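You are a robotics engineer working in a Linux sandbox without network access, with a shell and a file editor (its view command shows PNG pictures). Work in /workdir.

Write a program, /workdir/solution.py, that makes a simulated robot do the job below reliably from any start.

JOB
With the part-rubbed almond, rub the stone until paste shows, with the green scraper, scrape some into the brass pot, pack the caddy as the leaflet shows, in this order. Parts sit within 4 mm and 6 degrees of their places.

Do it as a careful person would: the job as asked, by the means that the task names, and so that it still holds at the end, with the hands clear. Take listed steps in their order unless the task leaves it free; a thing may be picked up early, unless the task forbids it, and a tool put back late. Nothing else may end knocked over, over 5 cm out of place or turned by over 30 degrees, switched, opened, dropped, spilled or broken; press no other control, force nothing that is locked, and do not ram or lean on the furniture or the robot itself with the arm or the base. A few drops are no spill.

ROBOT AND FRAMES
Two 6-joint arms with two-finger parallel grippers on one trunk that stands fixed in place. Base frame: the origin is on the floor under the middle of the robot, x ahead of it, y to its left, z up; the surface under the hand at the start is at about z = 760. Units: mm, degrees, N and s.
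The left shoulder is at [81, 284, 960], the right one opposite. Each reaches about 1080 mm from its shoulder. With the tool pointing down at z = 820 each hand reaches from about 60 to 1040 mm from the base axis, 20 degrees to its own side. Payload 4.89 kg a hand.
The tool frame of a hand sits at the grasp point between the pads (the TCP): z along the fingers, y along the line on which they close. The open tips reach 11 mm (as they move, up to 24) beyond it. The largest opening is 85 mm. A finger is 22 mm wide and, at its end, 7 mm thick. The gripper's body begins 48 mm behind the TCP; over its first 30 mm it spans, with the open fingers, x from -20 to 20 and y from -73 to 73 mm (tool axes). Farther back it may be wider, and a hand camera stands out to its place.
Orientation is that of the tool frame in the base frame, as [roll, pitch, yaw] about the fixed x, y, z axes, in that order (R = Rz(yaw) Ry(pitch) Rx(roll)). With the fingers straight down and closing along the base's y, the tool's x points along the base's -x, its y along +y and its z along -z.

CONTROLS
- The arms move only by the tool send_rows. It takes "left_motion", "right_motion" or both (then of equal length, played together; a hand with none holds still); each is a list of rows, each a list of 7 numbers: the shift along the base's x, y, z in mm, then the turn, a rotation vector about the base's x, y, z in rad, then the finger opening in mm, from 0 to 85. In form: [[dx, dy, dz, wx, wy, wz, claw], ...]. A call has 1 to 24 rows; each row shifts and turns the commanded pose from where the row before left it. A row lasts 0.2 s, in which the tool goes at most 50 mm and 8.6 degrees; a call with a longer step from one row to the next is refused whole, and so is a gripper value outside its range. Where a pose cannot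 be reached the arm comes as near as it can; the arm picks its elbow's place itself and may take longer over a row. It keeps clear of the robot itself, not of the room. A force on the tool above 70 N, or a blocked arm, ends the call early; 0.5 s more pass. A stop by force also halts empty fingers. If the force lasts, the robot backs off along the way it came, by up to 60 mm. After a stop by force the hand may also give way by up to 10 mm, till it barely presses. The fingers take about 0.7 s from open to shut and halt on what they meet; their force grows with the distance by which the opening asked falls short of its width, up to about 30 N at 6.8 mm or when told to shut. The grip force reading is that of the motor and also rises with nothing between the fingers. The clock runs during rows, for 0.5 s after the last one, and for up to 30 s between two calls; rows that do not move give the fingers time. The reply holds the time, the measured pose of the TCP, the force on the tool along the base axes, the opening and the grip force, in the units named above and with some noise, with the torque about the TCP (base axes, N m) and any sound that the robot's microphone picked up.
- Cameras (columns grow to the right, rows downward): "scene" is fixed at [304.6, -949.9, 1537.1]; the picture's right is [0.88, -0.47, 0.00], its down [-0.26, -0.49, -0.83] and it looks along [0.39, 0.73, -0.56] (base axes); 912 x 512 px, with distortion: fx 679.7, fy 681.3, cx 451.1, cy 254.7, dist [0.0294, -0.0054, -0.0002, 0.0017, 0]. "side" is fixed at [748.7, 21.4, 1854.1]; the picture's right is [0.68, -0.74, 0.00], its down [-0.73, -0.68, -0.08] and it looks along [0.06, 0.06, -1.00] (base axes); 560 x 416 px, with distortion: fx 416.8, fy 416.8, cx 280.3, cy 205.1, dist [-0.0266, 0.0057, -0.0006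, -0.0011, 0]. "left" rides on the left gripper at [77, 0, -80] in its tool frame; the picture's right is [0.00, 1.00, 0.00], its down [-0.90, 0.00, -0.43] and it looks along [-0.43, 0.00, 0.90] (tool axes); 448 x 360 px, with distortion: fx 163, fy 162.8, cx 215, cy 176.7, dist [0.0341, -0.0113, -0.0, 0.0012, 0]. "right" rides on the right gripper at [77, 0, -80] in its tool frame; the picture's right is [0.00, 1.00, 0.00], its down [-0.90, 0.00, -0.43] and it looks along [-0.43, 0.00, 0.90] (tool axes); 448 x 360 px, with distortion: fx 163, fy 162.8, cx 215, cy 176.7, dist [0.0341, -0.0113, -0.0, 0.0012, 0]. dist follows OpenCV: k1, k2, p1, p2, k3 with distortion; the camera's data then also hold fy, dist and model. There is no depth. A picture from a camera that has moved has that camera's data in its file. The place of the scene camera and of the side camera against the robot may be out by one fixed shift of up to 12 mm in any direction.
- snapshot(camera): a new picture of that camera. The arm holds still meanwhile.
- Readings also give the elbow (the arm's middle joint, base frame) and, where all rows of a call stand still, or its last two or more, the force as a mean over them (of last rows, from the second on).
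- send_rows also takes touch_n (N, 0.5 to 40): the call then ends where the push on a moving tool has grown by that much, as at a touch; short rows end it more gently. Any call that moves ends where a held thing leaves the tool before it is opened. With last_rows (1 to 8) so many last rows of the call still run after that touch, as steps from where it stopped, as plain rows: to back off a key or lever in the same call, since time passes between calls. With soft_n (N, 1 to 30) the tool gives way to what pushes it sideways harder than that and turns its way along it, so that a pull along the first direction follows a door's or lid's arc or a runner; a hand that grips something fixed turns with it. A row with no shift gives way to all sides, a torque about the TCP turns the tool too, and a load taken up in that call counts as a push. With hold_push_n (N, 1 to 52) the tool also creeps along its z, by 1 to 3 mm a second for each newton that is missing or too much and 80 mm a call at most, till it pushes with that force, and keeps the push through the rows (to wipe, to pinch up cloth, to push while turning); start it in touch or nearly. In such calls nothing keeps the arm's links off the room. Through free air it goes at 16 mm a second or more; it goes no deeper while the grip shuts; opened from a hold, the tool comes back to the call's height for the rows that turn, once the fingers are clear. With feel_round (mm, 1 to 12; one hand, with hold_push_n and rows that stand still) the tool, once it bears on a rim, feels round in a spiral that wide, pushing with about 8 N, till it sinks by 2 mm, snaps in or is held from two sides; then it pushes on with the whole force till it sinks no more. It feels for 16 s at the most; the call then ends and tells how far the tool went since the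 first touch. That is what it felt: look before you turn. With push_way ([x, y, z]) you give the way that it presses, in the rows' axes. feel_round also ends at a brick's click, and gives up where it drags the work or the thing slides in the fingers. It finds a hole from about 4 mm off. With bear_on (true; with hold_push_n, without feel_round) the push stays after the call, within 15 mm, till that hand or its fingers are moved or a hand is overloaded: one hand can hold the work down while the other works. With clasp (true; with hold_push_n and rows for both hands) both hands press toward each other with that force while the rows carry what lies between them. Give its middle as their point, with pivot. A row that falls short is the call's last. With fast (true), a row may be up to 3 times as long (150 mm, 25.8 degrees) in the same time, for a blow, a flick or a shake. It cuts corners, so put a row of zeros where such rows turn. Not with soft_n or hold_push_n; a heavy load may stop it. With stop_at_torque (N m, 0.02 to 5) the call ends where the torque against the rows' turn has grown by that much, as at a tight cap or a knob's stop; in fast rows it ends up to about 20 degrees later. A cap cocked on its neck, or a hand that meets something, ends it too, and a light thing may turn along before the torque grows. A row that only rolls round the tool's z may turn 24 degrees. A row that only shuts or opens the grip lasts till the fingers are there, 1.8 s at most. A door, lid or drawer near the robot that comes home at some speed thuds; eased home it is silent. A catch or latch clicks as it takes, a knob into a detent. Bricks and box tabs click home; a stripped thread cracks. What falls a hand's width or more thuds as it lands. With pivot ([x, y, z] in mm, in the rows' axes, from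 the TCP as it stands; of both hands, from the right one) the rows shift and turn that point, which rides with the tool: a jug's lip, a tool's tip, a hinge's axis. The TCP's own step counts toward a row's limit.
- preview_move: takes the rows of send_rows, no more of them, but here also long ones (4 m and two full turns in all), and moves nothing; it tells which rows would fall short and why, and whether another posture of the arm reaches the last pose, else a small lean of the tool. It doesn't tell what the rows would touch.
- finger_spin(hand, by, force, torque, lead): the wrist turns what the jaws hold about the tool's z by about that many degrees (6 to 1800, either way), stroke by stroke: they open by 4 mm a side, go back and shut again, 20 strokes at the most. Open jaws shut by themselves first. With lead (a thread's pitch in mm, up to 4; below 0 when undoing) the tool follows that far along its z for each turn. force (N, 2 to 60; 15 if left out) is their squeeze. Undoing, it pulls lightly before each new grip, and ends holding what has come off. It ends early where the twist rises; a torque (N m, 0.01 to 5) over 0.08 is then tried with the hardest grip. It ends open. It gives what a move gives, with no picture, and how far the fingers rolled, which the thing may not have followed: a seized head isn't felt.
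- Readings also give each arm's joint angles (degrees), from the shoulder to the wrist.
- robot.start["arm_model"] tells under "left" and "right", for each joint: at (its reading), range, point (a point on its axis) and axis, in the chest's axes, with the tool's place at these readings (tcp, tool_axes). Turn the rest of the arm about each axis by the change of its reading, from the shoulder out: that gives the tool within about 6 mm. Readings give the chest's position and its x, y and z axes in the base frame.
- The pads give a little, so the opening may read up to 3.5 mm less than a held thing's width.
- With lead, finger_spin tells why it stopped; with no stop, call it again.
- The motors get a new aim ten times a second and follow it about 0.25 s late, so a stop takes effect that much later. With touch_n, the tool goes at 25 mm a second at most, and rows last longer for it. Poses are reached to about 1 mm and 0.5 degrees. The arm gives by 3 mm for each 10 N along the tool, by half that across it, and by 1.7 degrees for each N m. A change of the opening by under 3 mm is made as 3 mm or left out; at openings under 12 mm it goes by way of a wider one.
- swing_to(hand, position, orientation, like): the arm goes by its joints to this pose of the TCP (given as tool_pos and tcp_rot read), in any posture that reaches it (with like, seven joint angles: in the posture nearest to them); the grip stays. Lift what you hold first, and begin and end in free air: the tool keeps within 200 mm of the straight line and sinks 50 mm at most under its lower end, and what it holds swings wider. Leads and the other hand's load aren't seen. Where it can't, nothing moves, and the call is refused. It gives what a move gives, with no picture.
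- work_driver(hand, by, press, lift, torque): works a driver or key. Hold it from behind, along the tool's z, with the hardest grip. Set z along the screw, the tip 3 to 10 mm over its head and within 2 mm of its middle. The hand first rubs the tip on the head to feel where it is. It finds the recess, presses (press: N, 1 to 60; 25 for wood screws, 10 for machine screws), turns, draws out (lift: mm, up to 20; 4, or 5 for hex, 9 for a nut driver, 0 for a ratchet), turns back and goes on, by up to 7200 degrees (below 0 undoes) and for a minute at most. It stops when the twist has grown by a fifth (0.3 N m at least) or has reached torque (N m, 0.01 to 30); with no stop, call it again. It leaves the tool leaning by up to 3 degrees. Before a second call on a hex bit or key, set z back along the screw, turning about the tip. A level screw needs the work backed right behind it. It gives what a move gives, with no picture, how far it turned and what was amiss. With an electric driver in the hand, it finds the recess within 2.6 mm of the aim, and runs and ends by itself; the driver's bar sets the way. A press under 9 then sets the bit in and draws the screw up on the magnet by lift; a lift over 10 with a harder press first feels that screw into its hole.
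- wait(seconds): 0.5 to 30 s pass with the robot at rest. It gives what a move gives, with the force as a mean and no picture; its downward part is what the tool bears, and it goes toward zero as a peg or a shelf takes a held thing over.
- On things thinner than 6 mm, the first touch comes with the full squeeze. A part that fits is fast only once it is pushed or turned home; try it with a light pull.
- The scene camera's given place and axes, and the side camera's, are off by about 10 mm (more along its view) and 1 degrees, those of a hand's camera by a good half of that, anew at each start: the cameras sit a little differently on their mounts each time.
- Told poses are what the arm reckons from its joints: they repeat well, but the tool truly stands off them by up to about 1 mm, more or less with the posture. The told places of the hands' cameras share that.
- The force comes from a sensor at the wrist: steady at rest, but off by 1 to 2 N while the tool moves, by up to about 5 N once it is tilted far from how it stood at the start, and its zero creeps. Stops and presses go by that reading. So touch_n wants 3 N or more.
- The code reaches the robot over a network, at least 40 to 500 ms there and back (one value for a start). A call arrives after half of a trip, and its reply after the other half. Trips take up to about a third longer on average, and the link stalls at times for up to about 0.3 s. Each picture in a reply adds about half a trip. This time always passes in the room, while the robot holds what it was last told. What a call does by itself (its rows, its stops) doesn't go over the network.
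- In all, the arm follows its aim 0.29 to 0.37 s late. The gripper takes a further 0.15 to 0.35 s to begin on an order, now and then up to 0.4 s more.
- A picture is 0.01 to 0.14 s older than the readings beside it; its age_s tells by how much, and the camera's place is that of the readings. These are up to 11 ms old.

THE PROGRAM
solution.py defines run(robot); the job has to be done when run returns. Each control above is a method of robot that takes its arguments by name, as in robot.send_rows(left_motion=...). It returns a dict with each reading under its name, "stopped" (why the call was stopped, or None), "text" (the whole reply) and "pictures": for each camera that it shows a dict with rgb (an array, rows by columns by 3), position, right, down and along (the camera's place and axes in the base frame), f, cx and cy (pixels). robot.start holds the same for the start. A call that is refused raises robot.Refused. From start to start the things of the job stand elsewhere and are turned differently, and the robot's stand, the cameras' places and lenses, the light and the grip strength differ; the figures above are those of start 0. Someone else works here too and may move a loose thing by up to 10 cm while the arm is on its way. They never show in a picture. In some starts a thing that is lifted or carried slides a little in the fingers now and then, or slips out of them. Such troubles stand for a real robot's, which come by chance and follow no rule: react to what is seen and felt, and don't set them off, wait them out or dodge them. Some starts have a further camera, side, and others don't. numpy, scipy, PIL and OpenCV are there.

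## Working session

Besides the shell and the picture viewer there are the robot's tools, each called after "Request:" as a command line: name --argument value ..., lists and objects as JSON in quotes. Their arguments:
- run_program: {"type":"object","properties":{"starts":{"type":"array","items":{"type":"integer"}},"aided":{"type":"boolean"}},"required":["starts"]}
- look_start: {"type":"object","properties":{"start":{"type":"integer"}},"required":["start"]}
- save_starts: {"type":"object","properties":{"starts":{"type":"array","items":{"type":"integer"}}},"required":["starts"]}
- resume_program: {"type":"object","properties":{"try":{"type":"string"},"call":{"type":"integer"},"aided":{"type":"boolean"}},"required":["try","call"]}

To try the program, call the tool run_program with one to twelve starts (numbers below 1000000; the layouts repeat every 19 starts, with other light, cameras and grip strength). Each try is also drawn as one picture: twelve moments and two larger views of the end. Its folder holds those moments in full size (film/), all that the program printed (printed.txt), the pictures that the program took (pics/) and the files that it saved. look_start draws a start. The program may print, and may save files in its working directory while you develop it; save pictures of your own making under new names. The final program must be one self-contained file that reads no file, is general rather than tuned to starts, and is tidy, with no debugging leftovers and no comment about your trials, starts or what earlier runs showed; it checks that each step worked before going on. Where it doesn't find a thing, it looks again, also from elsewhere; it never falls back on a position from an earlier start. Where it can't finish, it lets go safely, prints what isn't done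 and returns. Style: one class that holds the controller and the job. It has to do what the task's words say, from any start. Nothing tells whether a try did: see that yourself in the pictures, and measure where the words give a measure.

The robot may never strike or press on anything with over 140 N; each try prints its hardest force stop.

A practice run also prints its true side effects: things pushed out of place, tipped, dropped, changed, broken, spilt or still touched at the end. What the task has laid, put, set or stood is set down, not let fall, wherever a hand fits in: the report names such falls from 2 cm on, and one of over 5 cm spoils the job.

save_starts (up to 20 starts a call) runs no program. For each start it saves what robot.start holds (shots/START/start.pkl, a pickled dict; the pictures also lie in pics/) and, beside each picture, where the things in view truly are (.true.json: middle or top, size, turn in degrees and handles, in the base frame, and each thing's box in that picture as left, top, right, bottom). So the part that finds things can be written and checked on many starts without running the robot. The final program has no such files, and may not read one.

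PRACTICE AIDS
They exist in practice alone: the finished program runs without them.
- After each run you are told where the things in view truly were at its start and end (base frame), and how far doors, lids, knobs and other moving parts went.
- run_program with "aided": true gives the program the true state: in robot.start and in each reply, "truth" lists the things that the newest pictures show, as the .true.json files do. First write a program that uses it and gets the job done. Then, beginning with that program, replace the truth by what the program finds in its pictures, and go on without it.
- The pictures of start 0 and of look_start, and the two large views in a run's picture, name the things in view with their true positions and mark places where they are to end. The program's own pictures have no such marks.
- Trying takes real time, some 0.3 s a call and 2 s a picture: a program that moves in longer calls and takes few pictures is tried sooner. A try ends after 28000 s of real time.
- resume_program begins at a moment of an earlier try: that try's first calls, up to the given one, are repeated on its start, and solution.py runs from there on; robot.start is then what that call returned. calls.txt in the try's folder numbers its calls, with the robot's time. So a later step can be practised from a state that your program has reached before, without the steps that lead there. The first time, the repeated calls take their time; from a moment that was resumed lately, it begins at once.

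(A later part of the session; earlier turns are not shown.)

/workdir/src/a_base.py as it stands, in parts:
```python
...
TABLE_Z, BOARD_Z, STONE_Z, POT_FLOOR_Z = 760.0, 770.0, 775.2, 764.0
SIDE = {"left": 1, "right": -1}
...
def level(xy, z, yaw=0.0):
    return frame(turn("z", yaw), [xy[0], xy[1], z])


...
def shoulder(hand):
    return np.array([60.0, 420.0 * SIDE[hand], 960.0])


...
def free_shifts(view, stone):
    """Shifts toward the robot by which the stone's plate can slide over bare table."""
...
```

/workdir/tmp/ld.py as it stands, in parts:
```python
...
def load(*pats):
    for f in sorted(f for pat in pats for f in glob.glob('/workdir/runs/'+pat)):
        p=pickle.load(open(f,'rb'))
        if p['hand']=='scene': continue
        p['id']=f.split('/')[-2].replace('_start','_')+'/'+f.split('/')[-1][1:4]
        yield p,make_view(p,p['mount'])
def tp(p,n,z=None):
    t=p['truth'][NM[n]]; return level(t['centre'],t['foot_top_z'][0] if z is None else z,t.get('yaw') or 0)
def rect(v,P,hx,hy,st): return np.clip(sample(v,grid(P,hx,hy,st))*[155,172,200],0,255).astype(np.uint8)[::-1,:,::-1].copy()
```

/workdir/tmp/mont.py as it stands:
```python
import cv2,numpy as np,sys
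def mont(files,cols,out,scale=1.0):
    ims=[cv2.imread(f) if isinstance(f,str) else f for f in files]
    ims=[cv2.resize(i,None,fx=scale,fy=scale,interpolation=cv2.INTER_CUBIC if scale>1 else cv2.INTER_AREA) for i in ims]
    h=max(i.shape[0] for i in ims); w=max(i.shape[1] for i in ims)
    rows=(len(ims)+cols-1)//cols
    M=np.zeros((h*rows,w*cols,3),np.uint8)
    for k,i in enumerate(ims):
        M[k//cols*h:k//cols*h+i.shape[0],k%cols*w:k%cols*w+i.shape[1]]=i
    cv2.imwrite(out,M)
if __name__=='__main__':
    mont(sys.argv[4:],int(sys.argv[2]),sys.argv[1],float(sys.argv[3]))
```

```bash
cd /workdir && cat src/a_base.py
```

```text
"""Rubs the almond to paste on the stone, scrapes paste into the pot and packs the caddy.

Poses are 4 x 4 matrices in the base frame; lengths are in mm, angles in degrees.
A thing's own frame lies in the middle of its underside, with x along its length.
"""
from itertools import product
from types import SimpleNamespace

import cv2
import numpy as np
from scipy import ndimage
from scipy.optimize import least_squares
from scipy.spatial.distance import cdist
from scipy.spatial.transform import Rotation

TABLE_Z, BOARD_Z, STONE_Z, POT_FLOOR_Z = 760.0, 770.0, 775.2, 764.0
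SIDE = {"left": 1, "right": -1}
OTHER = {"left": "right", "right": "left"}
CAMERA = np.array([77.0, 0.0, -80.0])


# ------------------------------------------------------------------ geometry

def turn(axis, angle):
    return Rotation.from_euler(axis, angle, degrees=True).as_matrix()


def frame(axes, origin):
    pose = np.eye(4)
    pose[:3, :3], pose[:3, 3] = axes, origin
    return pose


def level(xy, z, yaw=0.0):
    return frame(turn("z", yaw), [xy[0], xy[1], z])


def moved(pose, shift):
    return frame(pose[:3, :3], pose[:3, 3] + shift)


def raised(pose, height):
    return moved(pose, [0.0, 0.0, height])


def apply(pose, points):
    return np.asarray(points, float) @ pose[:3, :3].T + pose[:3, 3]


def way(angle):
    return np.array([np.cos(np.radians(angle)), np.sin(np.radians(angle)), 0.0])


def bearing(vector):
    return np.degrees(np.arctan2(vector[1], vector[0]))


def wrap(angle, period=360.0):
    return (angle + period / 2) % period - period / 2


def apart(a, b):
    """Horizontal distance between two poses."""
    return np.linalg.norm(a[:2, 3] - b[:2, 3])


# ------------------------------------------------------------------ arm and hand

def tool_pose(point, heading, lean=0.0, at=(0.0, 0.0, 0.0)):
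    """The pose that puts the tool's point `at` on `point`. The camera faces along `heading`,
    and the fingers point down and by `lean` toward `heading`."""
    axes = turn("z", heading) @ np.diag([-1.0, 1.0, -1.0]) @ turn("y", -lean)
    return frame(axes, np.asarray(point, float) - axes @ at)


def tip_length(gap):
    """How far the fingertips reach beyond the TCP at this opening."""
    return np.sqrt(57.5 ** 2 - (gap / 2 - 5.5) ** 2) - 33.2


def shoulder(hand):
    return np.array([60.0, 420.0 * SIDE[hand], 960.0])


def outward(hand, point):
    return bearing(np.asarray(point)[:2] - shoulder(hand)[:2])


def arm_plane(hand, pose):
    """Bearing of the arm's upright plane, the direction of the wrist link and its inner end."""
    wrist = pose[:3, 3] - 242.0 * pose[:3, 2] - shoulder(hand)
    plane = bearing(wrist) + SIDE[hand] * np.degrees(np.arcsin(127.0 / max(np.hypot(*wrist[:2]), 127.0)))
    link = np.cross(pose[:3, 2], way(plane + 90))
    link /= np.linalg.norm(link)
    return plane, link, wrist - 100.0 * link + 127.0 * SIDE[hand] * way(plane + 90)


def reaches(hand, *poses):
    for pose in poses:
        _, link, inner = arm_plane(hand, pose)
        if not 280 < np.linalg.norm(inner) < 811 or link @ pose[:3, 0] > np.cos(np.radians(14)):
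            return False
    return True


def heading_and_tilt(hand, pose):
    """The heading is counted so that the way between two of them never crosses the wrist's stop."""
    axis = np.cross([0.0, 0.0, -1.0], pose[:3, 2])
    tilt = axis / max(np.linalg.norm(axis), 1e-9) * np.arctan2(np.linalg.norm(axis), -pose[2, 2])
    upright = Rotation.from_rotvec(-tilt).as_matrix()
    middle = bearing(upright @ arm_plane(hand, pose)[1])
    return middle + wrap(bearing(upright @ -pose[:3, 0]) - middle), tilt


def path_steps(hand, poses, pace):
    """Shifts and turns of at most `pace` mm and 8 degrees that lead through the poses."""
    steps = []
    for start, goal in zip(poses, poses[1:]):
        (heading0, tilt0), (heading1, tilt1) = heading_and_tilt(hand, start), heading_and_tilt(hand, goal)
        shift = goal[:3, 3] - start[:3, 3]
        angle = abs(heading1 - heading0) + np.degrees(np.linalg.norm(tilt1 - tilt0))
        count = int(max(np.linalg.norm(shift) / pace, angle / 8)) + 1
        turns = [Rotation.from_rotvec(tilt0 + (tilt1 - tilt0) * t)
                 * Rotation.from_euler("z", heading0 + (heading1 - heading0) * t, degrees=True)
                 for t in np.linspace(0, 1, count + 1)]
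        steps += [np.r_[shift / count, (after * before.inv()).as_rotvec()] for before, after in zip(turns, turns[1:])]
    return steps


def hand_balls(poses, gap):
    """Balls (x, y, z, radius) that cover a nearly shut hand, its camera and its wrist at these poses."""
    finger = [(6, 4, 19, 5.5), (6, 5, 9, 6.5), (6, 9, -2, 8), (6, 17, -15, 8), (6, 25, -26, 8), (13, 8, -20, 8),
              (13, 8, -35, 8), (2, 34, -39, 9), (2, 43, -52, 9), (5, 51, -66, 9), (2, 18, -68, 21)]
    balls = [(ahead * x, side * (gap / 2 + y), z, r) for x, y, z, r in finger for side in (-1, 1) for ahead in (-1, 1)]
    balls += [(-45, y, z, 15) for y in (-9, 9) for z in (-96, -110)]
    balls += [(0, 0, -120, 42), (0, 0, -155, 42), (0, 0, -195, 45), (0, 0, -245, 60), (84, 0, -102, 27)]
    balls = np.array(balls, float)
    return np.vstack([np.c_[apply(pose, balls[:, :3]), balls[:, 3]] for pose in poses])


def clearance(one, other):
    return (cdist(one[:, :3], other[:, :3]) - one[:, 3:] - other[:, 3]).min()


# ------------------------------------------------------------------ the things

def prism(stations, bottom, top):
    """Corners of an upright prism; stations are (x, half width)."""
    return np.array([(x, side * y, z) for x, y in stations for side in (-1, 1) for z in (bottom, top)], float)


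def disc(radius, bottom, top):
    return np.array([radius * way(a) + [0, 0, z] for a in range(0, 360, 8) for z in (bottom, top)])


def spindle(stations, middle, squash=1.0, boxy=1.0):
    """Points on a rounded body along x; stations are (x, half width)."""
    ring = np.array([way(a)[:2] for a in range(0, 360, 15)])
    ring = np.sign(ring) * np.abs(ring) ** boxy
    return np.array([(x, r * c, max(middle + squash * r * s, 0.0)) for x, r in stations for c, s in ring])


def oval(length, width):
    angles = np.radians(np.arange(0, 181, 12))
    return list(zip(length / 2 * np.cos(angles), width / 2 * np.sin(angles)))


def kind(hue, solids, period, **more):
    """hue: log(R/G) and log(G/B) against the table's; period: the turn after which it looks the same."""
    points = np.vstack(solids)
    return SimpleNamespace(hue=np.array(hue), solids=solids, period=period, height=points[:, 2].max(),
                           radius=np.hypot(points[:, 0], points[:, 1]).max(), **more)


# In the leaflet's order. sure: the share of its outline that must be seen to know it;
# width: between the pads; shut: the opening asked, wider for what is brittle;
# hold: where along its length it is gripped; tips: the fingertips' height on it;
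# slot: its place in the caddy's frame; wall: how far it sinks into that place.
PARTS = {
    "pot": kind((0.36, 1.2), [np.vstack([disc(25.5, 23, 25), disc(21, 0, 1)])], 0,
                sure=0.5, width=52, shut=46, hold=0, tips=12.5, slot=(108, 12, 10), wall=9),
    "lid": kind((0.31, 1.05), [disc(26.4, 4.5, 6), disc(7, 6, 26)], 0,
                sure=0.65, width=14, shut=9, hold=0, tips=14, slot=(108, 12, 30), wall=6),
    "nutmeg": kind((0.35, 0.43), [spindle(oval(25.5, 19.5), 8, 0.93)], 180,
                   sure=0.8, width=19.5, shut=15, hold=0, tips=3.8, slot=(40, 28, 10), wall=4),
    "turmeric": kind((0.38, 0.95), [spindle([(-27, 1.5), (-25, 4.6), (-17, 6.8), (14, 6.7), (22, 5.2), (27, 1.8)],
                                            6.5)], 180,
                     sure=0.65, width=14, shut=10.5, hold=0, tips=1.8, slot=(4, -37, 10), wall=6),
    "sandalwood": kind((0.31, 0.58), [spindle([(-42.7, 6.6), (-38, 8), (-24, 9.1), (24, 9.1), (38, 8), (42.7, 6.6)],
                                              8.5, 0.93, 0.5)], 180,
                       sure=0.65, width=18.5, shut=14, hold=0, tips=2, slot=(-96, -37, 10), wall=6),
    "scraper": kind((-0.76, 0.63), [prism([(-60, 6.9), (12, 6.9)], 0, 13.7),
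                                    prism([(12, 7), (28, 10), (60, 10)], 0, 1.5)], 360,
                    sure=0.65, width=14, shut=0, hold=-8, tips=1.8, slot=(-78, 2, 10), wall=6),
    "spatula": kind((0.5, 0.0), [prism([(-63, 5.3), (22, 5.3)], 0, 7.5),
                                 prism([(22, 5.3), (39, 11.5), (57, 11.5), (61, 9.5), (63, 5.5)], 0, 2)], 360,
                    sure=0.65, width=11, shut=6, hold=-8, tips=1.5, slot=(-75, 41, 10), wall=6),
}
ALMOND = kind((0.52, 0.72), [spindle(oval(23.3, 11.4), 3.5, 0.6)], 180)
CADDY = kind((0.44, 0.55), [prism([(-149.3, 59.4), (149.3, 59.4)], 0, 10)], 180)
# The caddy's lettering: middle of the ink, length, and the part that covers it.
LABELS = [((-77.1, 40.8), 56, "spatula"), ((-78.1, 2.0), 56, "scraper"), ((-97.6, -37.7), 47, "sandalwood"),
          ((4.2, -37.4), 53, "turmeric"), ((40.1, 1.9), 43, None), ((107.9, -25.9), 36, None)]
TABLE_HUES = [np.zeros(2)]
WOOD_HUES = [CADDY.hue, 0.72 * CADDY.hue]
STONE_HUES = [np.array([0.12, 0.55]), np.array([0.05, 0.22])]


# ------------------------------------------------------------------ pictures

def hue_of(rgb):
    log = np.log(np.maximum(rgb, 0) + 0.025)
    return np.stack([log[..., 0] - log[..., 1], log[..., 1] - log[..., 2]], axis=-1)


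def make_view(picture, mount):
    """A picture scaled so that the table is (1, 1, 1), with its camera's data."""
    rgb = np.asarray(picture["rgb"], np.float32)
    told = frame(np.transpose([picture[k] for k in ("right", "down", "along")]), picture["position"])
    lens = np.array([[picture["f"], 0, picture["cx"]], [0, picture.get("fy", picture["f"]), picture["cy"]], [0, 0, 1]])
    view = SimpleNamespace(rgb=rgb, told=told, pose=remount(told, mount), lens=lens,
                           dist=np.array(picture.get("dist", np.zeros(5)), float))
    colours = sample(view, grid(level((780, np.clip(told[1, 3], -300, 300)), TABLE_Z), 240, 300, 6)).reshape(-1, 3)
    colours = colours[colours.min(axis=1) > 50]
    hues, middle, table = hue_of(colours / 160), np.array([-0.1, -0.15]), np.array([155.0, 172.0, 200.0])
    for window in (0.16, 0.12, 0.1):
        near = np.linalg.norm(hues - middle, axis=1) < window
        if near.sum() > 20:
            middle, table = np.median(hues[near], axis=0), np.median(colours[near], axis=0)
    view.rgb = (rgb / table).astype(np.float32)
    return view


def remount(told, mount):
    return told @ frame(Rotation.from_rotvec(np.radians(mount[3:])).as_matrix(), mount[:3])


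def grid(pose, half_x, half_y, step):
    x, y = np.meshgrid(step * np.arange(-round(half_x / step), round(half_x / step) + 1),
                       step * np.arange(-round(half_y / step), round(half_y / step) + 1))
    return apply(pose, np.dstack([x, y, np.zeros_like(x)]))


def sample(view, points):
    """The colours seen at a two-dimensional array of points; black outside the picture."""
    local = apply(np.linalg.inv(view.pose), points)
    x, y = (local[..., i] / np.maximum(local[..., 2], 1e-3) for i in (0, 1))
    k1, k2, p1, p2, k3 = view.dist
    r2 = x * x + y * y
    gain = 1 + r2 * (k1 + r2 * (k2 + r2 * k3))
    column = view.lens[0, 0] * (x * gain + 2 * p1 * x * y + p2 * (r2 + 2 * x * x)) + view.lens[0, 2]
    row = view.lens[1, 1] * (y * gain + p1 * (r2 + 2 * y * y) + 2 * p2 * x * y) + view.lens[1, 2]
    column, row = (np.where(r2 < 3.5, v, -9).astype(np.float32) for v in (column, row))
    return cv2.remap(view.rgb, column, row, cv2.INTER_LINEAR)


def along_ray(eye, points, z):
    """Where the rays from the eye through the points meet the height z."""
    return eye + (points - eye) * ((z - eye[2]) / (points[..., 2] - eye[2]))[..., None]


def likeness(rgb, hue):
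    """From 0 to 1: how well colours agree with a hue, which blur may have thinned with the table's."""
    size = np.linalg.norm(hue)
    seen = hue_of(rgb)
    along, across = seen @ hue / size, seen @ [-hue[1], hue[0]] / size
    miss = along - np.clip(along, 0.62 * size, 1.25 * size)
    return np.exp(-0.5 * ((miss / (0.12 * size)) ** 2 + (across / (0.03 + 0.07 * size)) ** 2)).astype(np.float32)


def is_table(rgb):
    return (np.linalg.norm(hue_of(rgb), axis=-1) < 0.13) & (rgb.min(axis=-1) > 0.4)


def spot(view, thing, centre, half_x, half_y, step, count=3):
    """Rough poses, best first, at which a patch of the thing's colour and shape lies round `centre`."""
    points = grid(raised(centre, 0.6 * thing.height), half_x, half_y, step)
    like = likeness(sample(view, points), thing.hue)
    rim = max(2, round(5 / step))
    half = int(thing.radius / step) + rim + 2
    yaws = np.arange(0, thing.period or 1, np.clip(round(90 * step / thing.radius), 3, 15))
    best, best_yaw = np.zeros_like(like), np.zeros_like(like)
    for yaw in yaws:
        shape = np.zeros((2 * half + 1,) * 2, np.uint8)
        for solid in thing.solids:
            corners = (solid @ turn("z", yaw).T)[:, :2] / step + half
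            cv2.fillConvexPoly(shape, cv2.convexHull(np.int32(np.round(corners * 8))), 1, shift=3)
        border = cv2.dilate(shape, cv2.getStructuringElement(cv2.MORPH_ELLIPSE, (2 * rim + 1,) * 2)) - shape
        score = cv2.filter2D(like, -1, np.float32(shape / shape.sum() - border / border.sum()),
                             borderType=cv2.BORDER_CONSTANT)
        best_yaw[score > best] = yaw
        best = np.maximum(best, score)
    found = []
    while len(found) < count and best.max() > 0.22:
        peak = np.unravel_index(best.argmax(), best.shape)
        found.append(level(points[peak], centre[2, 3], bearing(centre[:, 0]) + float(best_yaw[peak])))
        best[np.linalg.norm(points - points[peak], axis=2) < max(thing.radius, 20)] = 0
    return found


def outline(eye, thing, pose):
    """Points on the thing's silhouette, cast onto the level of its middle, and their outward normals."""
    z = pose[2, 3] + thing.height / 2
    hulls = [cv2.convexHull(np.float32(along_ray(eye, apply(pose, solid), z)[:, :2]))[:, 0] for solid in thing.solids]
    points, normals = [], []
    for hull in hulls:
        sides = np.roll(hull, -1, axis=0) - hull
        lengths = np.linalg.norm(sides, axis=1)
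        ends = np.cumsum(lengths)
        for run in np.arange(0.3, ends[-1], thing.radius / 30 + 0.7):
            i = np.searchsorted(ends, run)
            point = hull[i] + sides[i] * (1 - (ends[i] - run) / lengths[i])
            if all(other is hull or cv2.pointPolygonTest(other, tuple(map(float, point)), True) < -1.5
                   for other in hulls):
                points.append([*point, z])
                normals.append([sides[i, 1] / lengths[i], -sides[i, 0] / lengths[i], 0])
    return np.array(points), np.array(normals)


def edge_offsets(view, points, normals, hue, ground, span):
    """How far along each normal the thing's hue gives way to the ground's; NaN where it does not."""
    steps = np.arange(-span - 3, span + 3.01, 0.25)
    rgb = sample(view, points[:, None] + normals[:, None] * steps[:, None])
    share = (hue_of(rgb) - ground) @ (hue - ground) / np.sum((hue - ground) ** 2)
    clipped = ndimage.uniform_filter1d(np.clip(share, 0, 1), 7, axis=1)
    at = 12 + (clipped[:, 6:-18] - clipped[:, 18:-6]).argmax(axis=1)
    lines, window = np.arange(len(points))[:, None], at[:, None] + np.arange(-12, 13)
    share, rgb = share[lines, window], rgb[lines, window]
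    inner, outer = share[:, :6].mean(axis=1), share[:, -6:].mean(axis=1)
    filled = np.clip((share - outer[:, None]) / np.maximum(inner - outer, 0.1)[:, None], 0.15, 0.85)
    offsets = steps[at] + 0.25 * ((filled - 0.5) / 0.7).sum(axis=1)
    clear = (inner - outer > 0.45) & (inner > 0.55) & (rgb[:, -6:].max(axis=2).min(axis=1) > 0.22)
    clear &= np.linalg.norm(hue_of(rgb[:, -4:].mean(axis=1)) - ground, axis=1) < 0.1 + 0.12 * np.linalg.norm(hue)
    return np.where(clear, offsets, np.nan)


def fit(view, thing, pose, grounds=TABLE_HUES, spans=(6, 3, 2)):
    """Refines a pose on the silhouette. Gives the pose, the share of the outline that agrees with it,
    and by how much the silhouette is larger than it should be."""
    for span in spans:
        points, normals = outline(view.pose[:3, 3], thing, pose)
        offsets = np.full(len(points), np.nan)
        for ground in grounds:
            offsets = np.where(np.isnan(offsets), edge_offsets(view, points, normals, thing.hue, ground, span), offsets)
        seen = np.isfinite(offsets)
        if seen.sum() < 8:
            return pose, 0.0, 0.0
        arms, normals, offsets = points[seen] - pose[:3, 3], normals[seen], offsets[seen]
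        axes = turn("z", bearing(pose[:, 0]))
        slopes = np.c_[normals @ axes[:, :2], np.cross(arms, normals)[:, 2] / thing.radius, np.ones(len(arms))]
        stiffness = np.diag([0.02, 0.02, 0.02 if thing.period else 1e6, 0.02])
        weights = np.ones(len(arms))
        for scale in (2.0, 1.5, 1.0, 0.7, 0.5, 0.5):
            weighted = slopes.T * weights
            change = np.linalg.solve(weighted @ slopes + stiffness, weighted @ offsets)
            misses = offsets - slopes @ change
            weights = 1 / (1 + (misses / scale) ** 2)
        pose = frame(turn("z", np.degrees(change[2] / thing.radius)) @ pose[:3, :3],
                     pose[:3, 3] + axes[:, :2] @ change[:2])
    return pose, np.sum(np.abs(misses) < 1.0) / len(seen), change[3]


def measure(view, thing, centre, half, grounds=TABLE_HUES, least=0.55):
    """The pose of the thing within `half` of `centre` in a near picture, or None."""
    best, most = None, least
    for rough in spot(view, thing, centre, half + thing.radius, half + thing.radius, 1 if thing.radius < 20 else 2):
        for flip in (0, 180) if thing.period == 360 else (0,):
            pose, agrees, larger = fit(view, thing, rough @ level((0, 0), 0, flip), grounds)
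            if agrees > most and -1.3 < larger < 1.1:
                best, most = pose, agrees
    return best


def find_labels(view, caddy, covered=(), margin=3.5):
    """The caddy's labels that are wholly in view: their number and their direction in the camera's frame."""
    found = []
    for number, (middle, length, cover) in enumerate(LABELS):
        place, whole = caddy @ level(middle, BOARD_Z - TABLE_Z), cover not in covered
        for extra in (margin, margin, margin, 3.5, 3.5):
            points = grid(place, length / 2 + extra, 4.5 + extra, 0.5)
            rgb = sample(view, points) + 0.01
            wood = (rgb[..., 0] > 1.28 * rgb[..., 2]) & (rgb[..., 0] > 1.05 * rgb[..., 1])
            pale = rgb[..., 2] / rgb[..., 0]
            ink = np.clip(pale - np.percentile(pale, 30) - 0.025, 0, None) * wood
            whole = whole and ink.mean() > 0.01
            if whole:
                place = frame(place[:3, :3], np.tensordot(ink, points, 2) / ink.sum())
        if whole and wood.mean() > 0.99 and ink.mean() > 0.03:
            found.append((number, apply(np.linalg.inv(view.pose), place[:3, 3])))
    return found


def label_misses(camera, labels, caddy):
    """Weighted misses of seen labels from their places; along a word its middle is less sure."""
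    misses = []
    for number, ray in labels:
        seen = apply(np.linalg.inv(caddy), along_ray(camera[:3, 3], apply(camera, ray), BOARD_Z))
        misses += list((seen[:2] - LABELS[number][0]) / [1.5 if LABELS[number][2] == "turmeric" else 0.6, 0.25])
    return misses


def find_caddy(view, centre, half_x, half_y, covered=()):
    """The caddy's pose from its outline, turned so that its lettering fits; None if it is not in view."""
    for rough in spot(view, CADDY, centre, half_x, half_y, 5):
        pose, agrees, _ = fit(view, CADDY, rough, spans=(12, 8, 8))
        ink = []
        for turned in (pose, pose @ level((0, 0), 0, 180)):
            patches = [sample(view, grid(turned @ level(middle, 10), length / 2, 7, 1)) + 0.01
                       for middle, length, cover in LABELS if cover not in covered]
            pale = np.concatenate([(rgb[..., 2] / rgb[..., 0]).ravel() for rgb in patches])
            ink.append((np.mean(np.clip(pale - 0.38, 0, 0.2) * (pale < 0.72)), turned))
        if agrees > 0.15 and max(ink[0][0], ink[1][0]) > 0.012:
            return max(ink, key=lambda pair: pair[0])[1]
    return None


def refine_caddy(view, caddy, covered):
    """The caddy's exact pose from its outline and lettering in a near picture, or None if it is not there."""
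    edged, agrees, _ = fit(view, CADDY, caddy, spans=(8, 3, 2))
    labels = find_labels(view, edged, covered, 7)
    if agrees < 0.2 or not labels:
        return None

    def misses(change):
        return np.r_[label_misses(view.pose, labels, edged @ level(change[:2], 0, change[2])),
                     change / [2.0, 0.6, 0.15]]

    solved = least_squares(misses, np.zeros(3), loss="soft_l1")
    return edged @ level(solved.x[:2], 0, solved.x[2]) if np.median(np.abs(solved.fun)) < 2 else None


def stone_like(rgb):
    hue = hue_of(rgb)
    return (hue[..., 1] > 0.11) & (hue[..., 0] > -0.08) & (rgb[..., 1] > 0.42)


def find_stone(view, centre, half_x, half_y):
    """The middle of the pale stone with its olive patch in the dark plate, or None."""
    step = 3
    points = grid(level(centre[:2, 3], STONE_Z), half_x, half_y, step)
    rgb = sample(view, points)
    hue = hue_of(rgb)
    olive = (hue[..., 1] > 0.32) & (hue[..., 1] < 0.8) & (np.abs(hue[..., 0] - 0.13) < 0.09)
    dark = (rgb[..., 1] > 0) & (rgb[..., 1] < 0.55) & (np.linalg.norm(hue, axis=2) < 0.35)
    radius = np.linalg.norm(grid(np.eye(4), 90, 90, step), axis=2)
    shares = [cv2.filter2D(np.float32(mask), -1, np.float32(zone / zone.sum()), borderType=cv2.BORDER_CONSTANT)
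              for mask, zone in ((stone_like(rgb) | olive, radius < 54), (dark, (radius > 66) & (radius < 82)),
                                 (olive, radius < 54))]
    score = shares[0] * shares[1] * np.clip(shares[2] / 0.12, 0, 1)
    if score.max() < 0.3:
        return None
    return level(points[np.unravel_index(score.argmax(), score.shape)], STONE_Z)


def refine_stone(view, stone):
    """The stone's exact middle, and the points of its edge that are in view, counted from that middle."""
    rays, runs = np.array([way(angle) for angle in range(0, 360, 5)]), np.arange(35.0, 80.0)
    middle = stone[:3, 3].copy()
    for _ in range(2):
        rgb = sample(view, middle + rays[:, None] * runs[:, None])
        green = hue_of(rgb)[..., 0] < -0.25
        ends = (~stone_like(rgb) & (hue_of(rgb)[..., 1] < 0.25) | green).argmax(axis=1)
        hidden = green[np.arange(len(rays)), np.minimum(ends + 3, len(runs) - 1)]
        edge = (middle + rays * runs[ends][:, None])[(ends > 0) & ~hidden, :2]
        if len(edge) < 25:
            return None, None
        middle[:2] = least_squares(lambda centre: np.linalg.norm(edge - centre, axis=1) - 60, middle[:2],
                                   loss="cauchy", f_scale=3).x
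    return level(middle, STONE_Z), edge - middle[:2]


def free_shifts(view, stone):
    """Shifts toward the robot by which the stone's plate can slide over bare table."""
    shifts = []
    for angle in (150, 165, 180, 195, 210):
        front = raised(stone, TABLE_Z - STONE_Z)[:3, 3] + [96 * way(angle + side) for side in range(-66, 67, 2)]
        runs = np.outer(np.arange(32, 89, 4), way(angle))
        bare = is_table(sample(view, front + runs[:, None])).mean(axis=1) > 0.96
        shifts += list(runs[np.logical_and.accumulate(bare)][::-4])
    return shifts


def paste_on_blade(view, scraper):
    hue = hue_of(sample(view, grid(scraper @ level((53, 0), 2), 4, 7, 1)))
    return np.mean((hue[..., 0] > -0.25) & (hue[..., 1] > 0.1)) > 0.04


def paste_in_pot(view, pot):
    """The width of the grey dab on the pot's floor."""
    points = grid(raised(pot, 5), 16, 16, 0.5)
    grey = (hue_of(sample(view, points))[..., 1] < 0.55) & (np.linalg.norm(points - points[32, 32], axis=2) < 16)
    return np.sqrt(grey.sum() / np.pi)


def sits(view, name, caddy):
    """Whether a picture from above shows the part in its place in the caddy."""
    part = PARTS[name]
    slot = caddy @ level(part.slot[:2], part.slot[2])
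    if name == "nutmeg":    # nearly as brown as the wood, but greyer and more shaded
        body, wood = sample(view, grid(raised(slot, 12), 6, 5, 1)), sample(view, grid(caddy @ level((3, 25), 10), 10, 15, 1))
        shades = sample(view, grid(raised(slot, 12), 8, 12, 1))[..., 0]
        greyer = (hue_of(wood.mean(axis=(0, 1))) - hue_of(body.mean(axis=(0, 1))))[0]
        return greyer > 0.025 and shades.std() > 0.24 * shades.mean()
    if name == "lid" and paste_in_pot(view, raised(slot, -20)) > 6:
        return False
    pose, agrees, _ = fit(view, part, slot, WOOD_HUES, (4, 2))
    return agrees > 0.36 and apart(pose, slot) < 4 and abs(wrap(bearing(pose[:, 0]) - bearing(slot[:, 0]))) < 5
```

```bash
cd /workdir && grep -v '^     ' runs/043_start16/log.txt | cut -c1-170; ls runs/043_start16 runs/043_start16/film | head -80 | tr '\n' ' '
```

```text
layout 16 12
  found 3 caddy off [0.4 2.3] yaw 0.5 foot 0.0 tilt 0 
  mount left [ 0.9 -3.5 -3.9 -0.4 -0.2  0.8] caddy off [-0.2 -0.1] yaw 0.2 foot 0.0 tilt 0
  mount right [-2.3 -0.7 -2.3 -0.6  0.5 -0.6] caddy off [-0.3  0.2] yaw -0.3 foot 0.0 tilt 0
[21 t44] rub []
  found 24 stone off [ 3.5 -0.7] yaw -102.0 foot -12.2 tilt 0 almond off [ 1.4 -0.1] yaw -6.3 foot -0.2 tilt 0
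[24 t53] slide_stone []
  found 31 stone off [ 2.1 -2.6] yaw -102.0 foot -12.2 tilt 0 almond off [0.8 0.5] yaw -2.8 foot -0.2 tilt 0
  plan right 9 319 -3 [891.9 -45.4]
  plan right 9 319 -3 [891.9 -45.4]
[31 t76] steady ['right']
   almond off [ 0.9 -0.1] yaw -1.6 foot -0.2 tilt 0 [889.6 -61.7] left 12
   almond off [ 1.2 -0.1] yaw -0.8 foot -0.2 tilt 0 [894.9 -56.9] left 12
   almond off [ 0.1 -0.1] yaw -0.2 foot -0.2 tilt 0 [891.  -53.1] left 10
   almond off [ 0.4 -0.1] yaw -0.2 foot -0.2 tilt 0 [895.2 -58.3] left 8
  !! 88 [] stopped in row 10 (right hand): the held thing left the tool; the commanded pose is now the measured one
   almond off [ 0.4 -0.4] yaw 0.8 foot -0.2 tilt 0 [892.  -55.5] left 6
   almond off [-0.2  0.2] yaw -0.6 foot -0.2 tilt 0 [892.  -53.7] left 5
   almond off [1.4 0.2] yaw 0.8 foot -0.2 tilt 0 [892.2 -54.8] left 3
   almond off [0.3 0.4] yaw -0.7 foot -0.2 tilt 0 [874.4 -74.9] left 1
[132 t261] fill_pot []
  found 136 stone off [ 2.6 -2.2] yaw -102.0 foot -12.2 tilt 0 almond off [1.2 0.9] yaw -1.5 foot -0.2 tilt 0
  found 146 pot off [-0.1  0.5] yaw -100.0 foot 0.0 tilt 0 
[146 t285] pick ['scraper']
  found 149 scraper off [ 0.2 -1.3] yaw -0.0 foot 0.0 tilt 0 
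   take True
[155 t301] scrape ['right']
  in hand scraper off [-0.6 -0.4] yaw 0.0 foot 0.0 tilt 0
  found 159 stone off [ 3.3 -0.3] yaw -102.0 foot -12.2 tilt 0 almond off [ 0.  -0.3] yaw -1.4 foot -0.2 tilt 0
[159 t309] steady ['right']
  found 178 pot off [0.2 0.3] yaw -100.0 foot 0.0 tilt 0 
   paste_on_blade True
[178 t356] wipe_into_pot ['right']
  in hand scraper off [-0.4  0.5] yaw 0.1 foot -0.9 tilt 0
  found 186 pot off [ 0.4 -0. ] yaw -100.0 foot 0.0 tilt 0 
   paste_on_blade True
[186 t384] wipe_into_pot ['right']
  in hand scraper off [-0.8  0.4] yaw -0.0 foot -0.6 tilt 1
  found 194 pot off [-0.3 -0.2] yaw -101.0 foot 0.0 tilt 0 
   paste_on_blade True
[194 t412] wipe_into_pot ['right']
  in hand scraper off [-1.1  0.9] yaw -0.1 foot -1.7 tilt 1
  found 202 pot off [ 0.  -0.9] yaw -102.0 foot 0.0 tilt 0 
   paste_in_pot 14.927053303604616
[202 t440] set_down ['right']
  in hand scraper off [-0.4 -0.6] yaw -0.2 foot -1.7 tilt 3
  high 1.9
runs/043_start16: calls.txt film film.png log.txt pics printed.txt s021.pkl s132.pkl solution.py v003_locate_caddy.pkl v006_calibrate.pkl v008_calibrate.pkl v010_calibrate.pkl v012_calibrate.pkl v015_calibrate.pkl v017_calibrate.pkl v019_calibrate.pkl v021_calibrate.pkl v024_locate_stone.pkl v031_locate_stone.pkl v038_see_almond.pkl v055_see_almond.pkl v068_see_almond.pkl v081_see_almond.pkl v093_see_almond.pkl v105_see_almond.pkl v117_see_almond.pkl v129_see_almond.pkl v136_locate_stone.pkl v138_locate.pkl v140_locate.pkl v142_locate.pkl v144_overviews.pkl v146_locate.pkl v149_locate.pkl v153_pick.pkl v159_locate_stone.pkl v178_locate.pkl v186_locate.pkl v194_locate.pkl v202_locate.pkl  runs/043_start16/film: 00_0s.png 01_29s.png 02_53s.png 03_76s.png 04_99s.png 05_127s.png 06_153s.png 07_197s.png 08_249s.png 09_314s.png 10_374s.png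 11_463s.png 
```

```bash
cd /workdir && for s in 0 9 14; do echo == $s; grep -v '^     ' runs/043_start$s/log.txt | cut -c1-120 | grep -E 'plan|almond off|paste|FAIL|!!' | uniq; done; ls runs/ | tail -20 | tr '\n' ' '
```

```text
== 0
  found 23 stone off [3.6 1. ] yaw -67.0 foot -12.2 tilt 0 almond off [ 1.2 -0.3] yaw -3.5 foot -0.2 tilt 0
  found 30 stone off [3.  0.6] yaw -67.0 foot -12.2 tilt 0 almond off [ 1.1 -1. ] yaw -1.5 foot -0.2 tilt 0
  plan left 0 353 10 [901.   99.4]
   almond off [ 1.2 -0.8] yaw -4.1 foot -0.2 tilt 0 [909.1  85.1] left 12
   almond off [ 1.5 -0.4] yaw -1.6 foot -0.2 tilt 0 [913.4  98.5] left 12
   almond off [ 1.  -0.5] yaw -1.7 foot -0.2 tilt 0 [912.   98.4] left 7
   almond off [ 0.4 -0.6] yaw -1.9 foot -0.2 tilt 0 [914.4 129.4] left 2
  found 92 stone off [ 3.  -0.8] yaw -69.0 foot -12.2 tilt 0 almond off [ 0.6 -0.8] yaw -1.8 foot -0.2 tilt 0
  found 110 stone off [2.6 0.6] yaw -69.0 foot -12.2 tilt 0 almond off [ 1.1 -0.1] yaw -1.7 foot -0.2 tilt 0
   paste_on_blade True
   paste_in_pot 13.351162356249091
  found 164 stone off [ 3.4 -0.2] yaw -69.0 foot -12.2 tilt 0 almond off [ 0.8 -0.4] yaw -2.7 foot -0.2 tilt 0
  found 170 stone off [3.6 1. ] yaw -69.0 foot -12.2 tilt 0 almond off [ 0.4 -1.8] yaw -3.7 foot -0.2 tilt 0
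== 9
  found 24 stone off [ 2.1 -2.3] yaw -105.0 foot -12.2 tilt 0 almond off [0.3 0.4] yaw -3.5 foot -0.2 tilt 0
  found 31 stone off [ 2.3 -2.3] yaw -105.0 foot -12.2 tilt 0 almond off [0.  0.5] yaw -1.8 foot -0.2 tilt 0
  plan right 0 316 15 [878.7 -42.7]
   almond off [0.1 1.1] yaw -2.5 foot -0.2 tilt 0 [875.8 -57.2] left 12
   almond off [0.  1.6] yaw -0.2 foot -0.2 tilt 0 [883.2 -54.9] left 12
   almond off [0.  0.5] yaw -0.4 foot -0.2 tilt 0 [880.3 -54.7] left 7
   almond off [-0.7  0.8] yaw -1.7 foot -0.2 tilt 0 [862. -73.] left 2
  found 90 stone off [ 2.1 -2.2] yaw -105.0 foot -12.2 tilt 0 almond off [-0.2  0.5] yaw -2.3 foot -0.2 tilt 0
  found 103 stone off [ 1.7 -1.2] yaw -105.0 foot -12.2 tilt 0 almond off [-0.3  0.8] yaw -2.0 foot -0.2 tilt 0
   paste_on_blade True
   paste_in_pot 15.389040103942165
  found 153 stone off [ 2.5 -2.1] yaw -105.0 foot -12.2 tilt 0 almond off [-0.5  1.5] yaw -1.5 foot -0.2 tilt 0
  found 159 stone off [ 2.7 -2.3] yaw -105.0 foot -12.2 tilt 0 almond off [-0.3  0.6] yaw -1.1 foot -0.2 tilt 0
== 14
  found 24 stone off [ 2.9 -2.5] yaw -122.0 foot -12.2 tilt 0 almond off [0.4 0.5] yaw -3.5 foot -0.2 tilt 0
  found 31 stone off [ 1.7 -2.3] yaw -122.0 foot -12.2 tilt 0 almond off [1.  0.9] yaw -3.7 foot -0.2 tilt 0
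  plan right 0 120 14 [882.3 -47.7]
   almond off [ 1.7 -0. ] yaw -2.7 foot -0.2 tilt 0 [874.8 -62.5] left 12
   almond off [ 1.9 -0.3] yaw 0.9 foot -0.2 tilt 0 [878.7 -58.8] left 12
   almond off [ 1.6 -0.2] yaw -1.6 foot -0.2 tilt 0 [880.7 -61.5] left 7
   almond off [ 1.4 -0. ] yaw -2.3 foot -0.2 tilt 0 [854.7 -73.2] left 2
  found 90 stone off [ 2.1 -2. ] yaw -126.0 foot -12.2 tilt 0 almond off [1.7 0.8] yaw -3.3 foot -0.2 tilt 0
  found 105 stone off [ 2.6 -0.9] yaw -126.0 foot -12.2 tilt 0 almond off [ 0.7 -0.7] yaw -1.8 foot -0.2 tilt 0
   paste_on_blade True
   paste_in_pot 16.13621662281282
  found 156 stone off [ 1.3 -2.5] yaw -126.0 foot -12.2 tilt 0 almond off [1.8 0.2] yaw -2.9 foot -0.2 tilt 0
  found 162 stone off [ 2.5 -2. ] yaw -127.0 foot -12.2 tilt 0 almond off [ 1.5 -0.7] yaw -0.7 foot -0.2 tilt 0
041_start3 041_start5 041_start7 041_start9 042_start0 042_start1 042_start11 042_start14 042_start16 042_start2 042_start5 042_start9 043_start0 043_start1 043_start12 043_start13 043_start14 043_start16 043_start2 043_start9 
```

```bash
cd /workdir/tmp && cat ld.py lay.py && python3 - <<'E'
import pickle,glob
for f in sorted(glob.glob('../runs/043_start16/v*.pkl')):
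    p=pickle.load(open(f,'rb')); t=p['truth'].get('brass pot'); print(f[-22:],t and t['centre'], p['truth']['rubbing stone']['centre'])
E
```

```text
import sys,pickle,glob; sys.path.insert(0,'/workdir'); sys.path.insert(0,'/workdir/tmp')
from solution import *
from mont import mont
def load(*pats):
    for f in sorted(f for pat in pats for f in glob.glob('/workdir/runs/'+pat)):
        p=pickle.load(open(f,'rb'))
        if p['hand']=='scene': continue
        p['id']=f.split('/')[-2].replace('_start','_')+'/'+f.split('/')[-1][1:4]
        yield p,make_view(p,p['mount'])
def tp(p,n,z=None):
    t=p['truth'][NM[n]]; return level(t['centre'],t['foot_top_z'][0] if z is None else z,t.get('yaw') or 0)
def rect(v,P,hx,hy,st): return np.clip(sample(v,grid(P,hx,hy,st))*[155,172,200],0,255).astype(np.uint8)[::-1,:,::-1].copy()
import sys,json; sys.path.insert(0,'/workdir')
from solution import *
def things(i):
    T={}
    for cam in ('side','right','left','scene'):
        try:
            for t in json.load(open(f'/workdir/shots/{i}/pics/000_{cam}.true.json'))['things']: T[t['name']]=t
        except FileNotFoundError: pass
    return T
def places(i):
    T=things(i); return {n:level(T[m]['centre'],775.2 if n in('stone','almond') else 760,T[m]['yaw'] or 0) for n,m in NM.items()}
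if __name__=='__main__':
  for i in range(19):
    P=places(i); st=P['stone'][:2,3]
    print(i,'st',st,'y%.0f'%bearing(P['stone'][:,0]),'dR%.0f dL%.0f'%tuple(np.linalg.norm(st-shoulder(h)[:2]) for h in('right','left')),'al',P['almond'][:2,3]-st,'%.0f'%wrap(bearing(P['almond'][:,0]),180),'pot',P['pot'][:2,3],'scr',P['scraper'][:2,3],'%.0f'%bearing(P['scraper'][:,0]),'cad',P['caddy'][:2,3],'%.0f'%bearing(P['caddy'][:,0]))
/v003_locate_caddy.pkl [832.0, -174.0, 773.0] [937.0, -23.0, 769.0]
t16/v006_calibrate.pkl [832.0, -174.0, 773.0] [937.0, -23.0, 769.0]
t16/v008_calibrate.pkl [832.0, -174.0, 773.0] [937.0, -23.0, 769.0]
t16/v010_calibrate.pkl [832.0, -174.0, 773.0] [937.0, -23.0, 769.0]
t16/v012_calibrate.pkl [832.0, -174.0, 773.0] [937.0, -23.0, 769.0]
t16/v015_calibrate.pkl [832.0, -174.0, 773.0] [937.0, -23.0, 769.0]
t16/v017_calibrate.pkl [832.0, -174.0, 773.0] [937.0, -23.0, 769.0]
t16/v019_calibrate.pkl [832.0, -174.0, 773.0] [937.0, -23.0, 769.0]
t16/v021_calibrate.pkl [832.0, -174.0, 773.0] [937.0, -23.0, 769.0]
/v024_locate_stone.pkl [832.0, -174.0, 773.0] [937.0, -23.0, 769.0]
/v031_locate_stone.pkl [832.0, -174.0, 773.0] [894.0, -48.0, 769.0]
16/v038_see_almond.pkl [905.0, -169.0, 773.0] [895.0, -48.0, 769.0]
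16/v055_see_almond.pkl [905.0, -169.0, 773.0] [895.0, -48.0, 769.0]
16/v068_see_almond.pkl [905.0, -169.0, 773.0] [895.0, -48.0, 769.0]
16/v081_see_almond.pkl [905.0, -169.0, 773.0] [895.0, -48.0, 769.0]
16/v093_see_almond.pkl [905.0, -169.0, 773.0] [896.0, -48.0, 769.0]
16/v105_see_almond.pkl [905.0, -169.0, 773.0] [895.0, -48.0, 769.0]
16/v117_see_almond.pkl [905.0, -169.0, 773.0] [895.0, -48.0, 769.0]
16/v129_see_almond.pkl [905.0, -169.0, 773.0] [895.0, -48.0, 769.0]
/v136_locate_stone.pkl [905.0, -169.0, 773.0] [895.0, -48.0, 769.0]
tart16/v138_locate.pkl [905.0, -169.0, 773.0] [895.0, -48.0, 769.0]
tart16/v140_locate.pkl [905.0, -169.0, 773.0] [895.0, -48.0, 769.0]
tart16/v142_locate.pkl [905.0, -169.0, 773.0] [895.0, -48.0, 769.0]
t16/v144_overviews.pkl [905.0, -169.0, 773.0] [895.0, -48.0, 769.0]
tart16/v146_locate.pkl [905.0, -169.0, 773.0] [895.0, -48.0, 769.0]
tart16/v149_locate.pkl [905.0, -169.0, 773.0] [895.0, -48.0, 769.0]
_start16/v153_pick.pkl [905.0, -169.0, 773.0] [895.0, -48.0, 769.0]
/v159_locate_stone.pkl [905.0, -169.0, 773.0] [895.0, -48.0, 769.0]
tart16/v178_locate.pkl [905.0, -169.0, 773.0] [896.0, -50.0, 769.0]
tart16/v186_locate.pkl [908.0, -169.0, 773.0] [896.0, -50.0, 769.0]
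tart16/v194_locate.pkl [912.0, -169.0, 773.0] [896.0, -50.0, 769.0]
tart16/v202_locate.pkl [916.0, -169.0, 773.0] [896.0, -50.0, 769.0]
```

View /workdir/runs/043_start1/film.png

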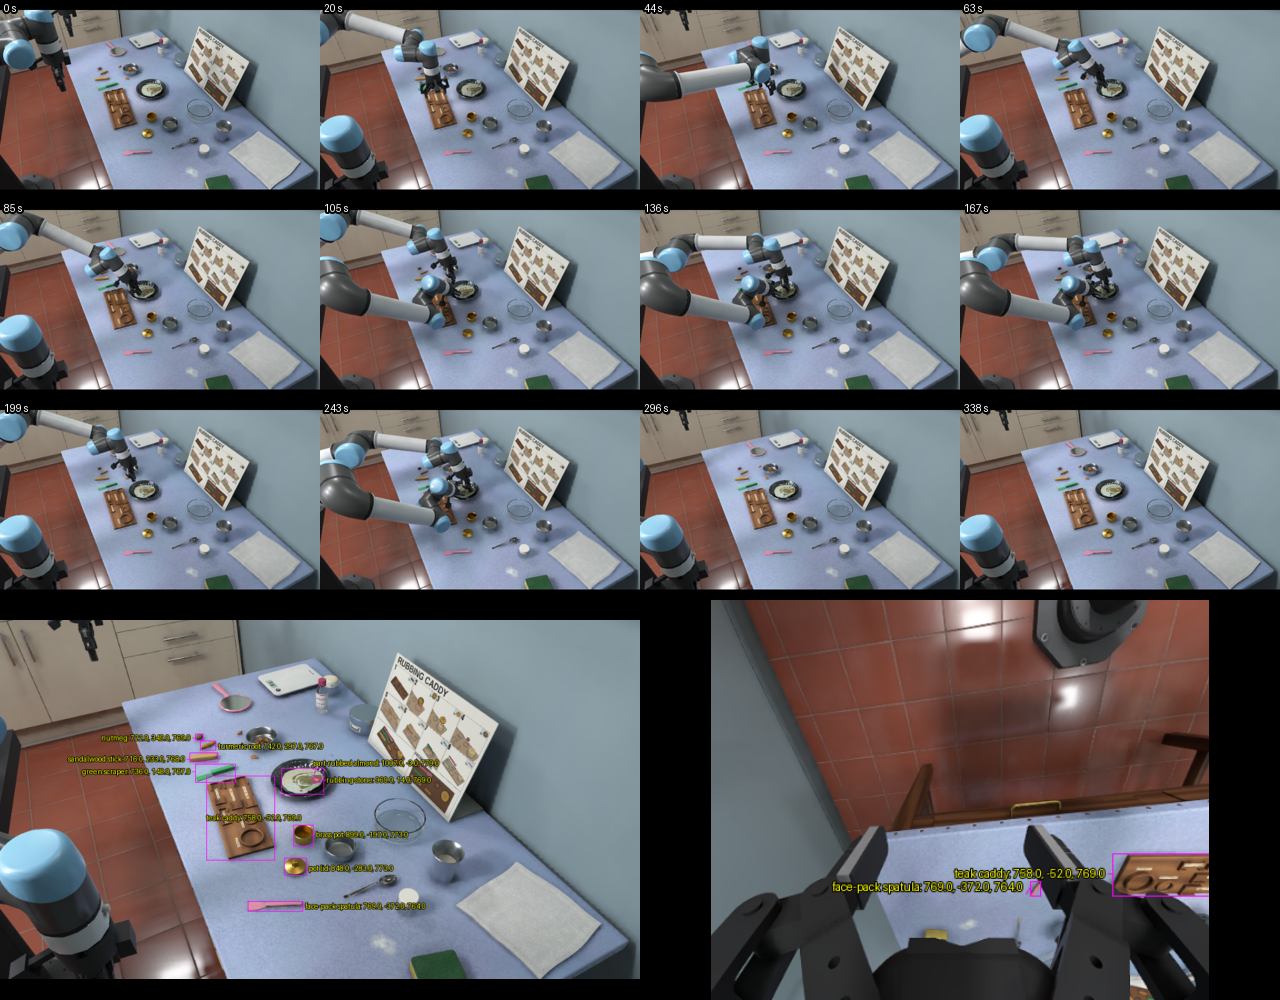

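```bash
cd /workdir/tmp && python3 lay.py | cut -c1-150 && python3 - <<'E'
from ld import *
ims=[]
for p,v in load('043_start1/v028*','043_start16/v024*','043_start0/v023*'):
    st=tp(p,'stone',760); st=level(st[:2,3],760); im=rect(v,st,220,260,1.0)
    for s in free_shifts(v,level(st[:2,3],STONE_Z)): cv2.circle(im,(int(220+s[0]),int(260-s[1])),3,(0,0,255),-1)
    for h in SIDE:
        c=shoulder(h)[:2]-st[:2,3]; cv2.circle(im,(int(220+c[0]),int(260-c[1])),905,(0,255,0),1)
    ims.append(im)
cv2.imwrite('o.png',np.hstack(ims))
E
```

```text
0 st [958.  85.] y-67 dR1030 dL958 al [  3. -15.] -9 pot [ 893. -111.] scr [708. 241.] 0 cad [707.  11.] -106
1 st [974.  16.] y-81 dR1013 dL999 al [ -1. -15.] -23 pot [ 899. -197.] scr [736. 148.] -174 cad [758. -52.] -90
2 st [868.  -6.] y-53 dR908 dL913 al [  6. -13.] 5 pot [ 783. -191.] scr [632. 135.] -14 cad [ 608. -102.] 71
3 st [896. -65.] y-117 dR908 dL966 al [ -9. -12.] -59 pot [ 805. -251.] scr [672.  77.] 172 cad [ 659. -120.] -106
4 st [882.   8.] y-72 dR927 dL919 al [  2. -15.] -14 pot [ 818. -152.] scr [600. 193.] -10 cad [613. -37.] -70
5 st [ 908. -164.] y-116 dR886 dL1030 al [ -8. -12.] -58 pot [ 804. -363.] scr [720.  11.] 1 cad [ 628. -182.] 105
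6 st [ 887. -227.] y-86 dR849 dL1050 al [ -1. -14.] -28 pot [ 791. -370.] scr [631. -20.] -6 cad [ 604. -221.] -60
7 st [ 916. -234.] y-109 dR876 dL1077 al [ -7. -12.] -51 pot [ 844. -373.] scr [667.   4.] -3 cad [ 655. -200.] -127
8 st [937.  12.] y-95 dR978 dL967 al [ -4. -14.] -37 pot [ 809. -135.] scr [657. 200.] 0 cad [676. -18.] -84
9 st [925. -33.] y-105 dR948 dL976 al [ -6. -13.] -47 pot [ 870. -246.] scr [709. 105.] 167 cad [ 686. -113.] -89
10 st [ 851. -116.] y-101 dR847 dL955 al [ -5. -14.] -43 pot [ 816. -266.] scr [667.  83.] -9 cad [ 616. -126.] -111
11 st [843.  56.] y-51 dR916 dL863 al [  7. -13.] 7 pot [ 737. -158.] scr [520. 149.] -153 cad [603. -62.] -88
12 st [ 809. -204.] y-93 dR780 dL975 al [ -3. -14.] -35 pot [ 716. -367.] scr [518.  16.] 95 cad [ 561. -224.] -99
13 st [ 892. -106.] y-102 dR889 dL984 al [ -6. -14.] -44 pot [ 835. -297.] scr [664.  46.] 155 cad [ 643. -166.] -113
14 st [934. -22.] y-122 dR960 dL979 al [-10. -11.] -64 pot [ 808. -229.] scr [645. 119.] 168 cad [675. -73.] -89
15 st [857. -37.] y-97 dR884 dL919 al [ -4. -14.] -39 pot [ 791. -257.] scr [602. 102.] -179 cad [673. -91.] -93
16 st [937. -23.] y-102 dR963 dL983 al [ -5. -14.] -44 pot [ 832. -174.] scr [684. 168.] 6 cad [709. -25.] -87
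17 st [ 791. -188.] y-89 dR767 dL951 al [ -2. -14.] -31 pot [ 690. -403.] scr [529. -42.] 14 cad [ 582. -246.] -97
18 st [ 908. -142.] y-94 dR892 dL1017 al [ -4. -14.] -36 pot [ 877. -282.] scr [713.  49.] 1 cad [ 720. -129.] -87
```

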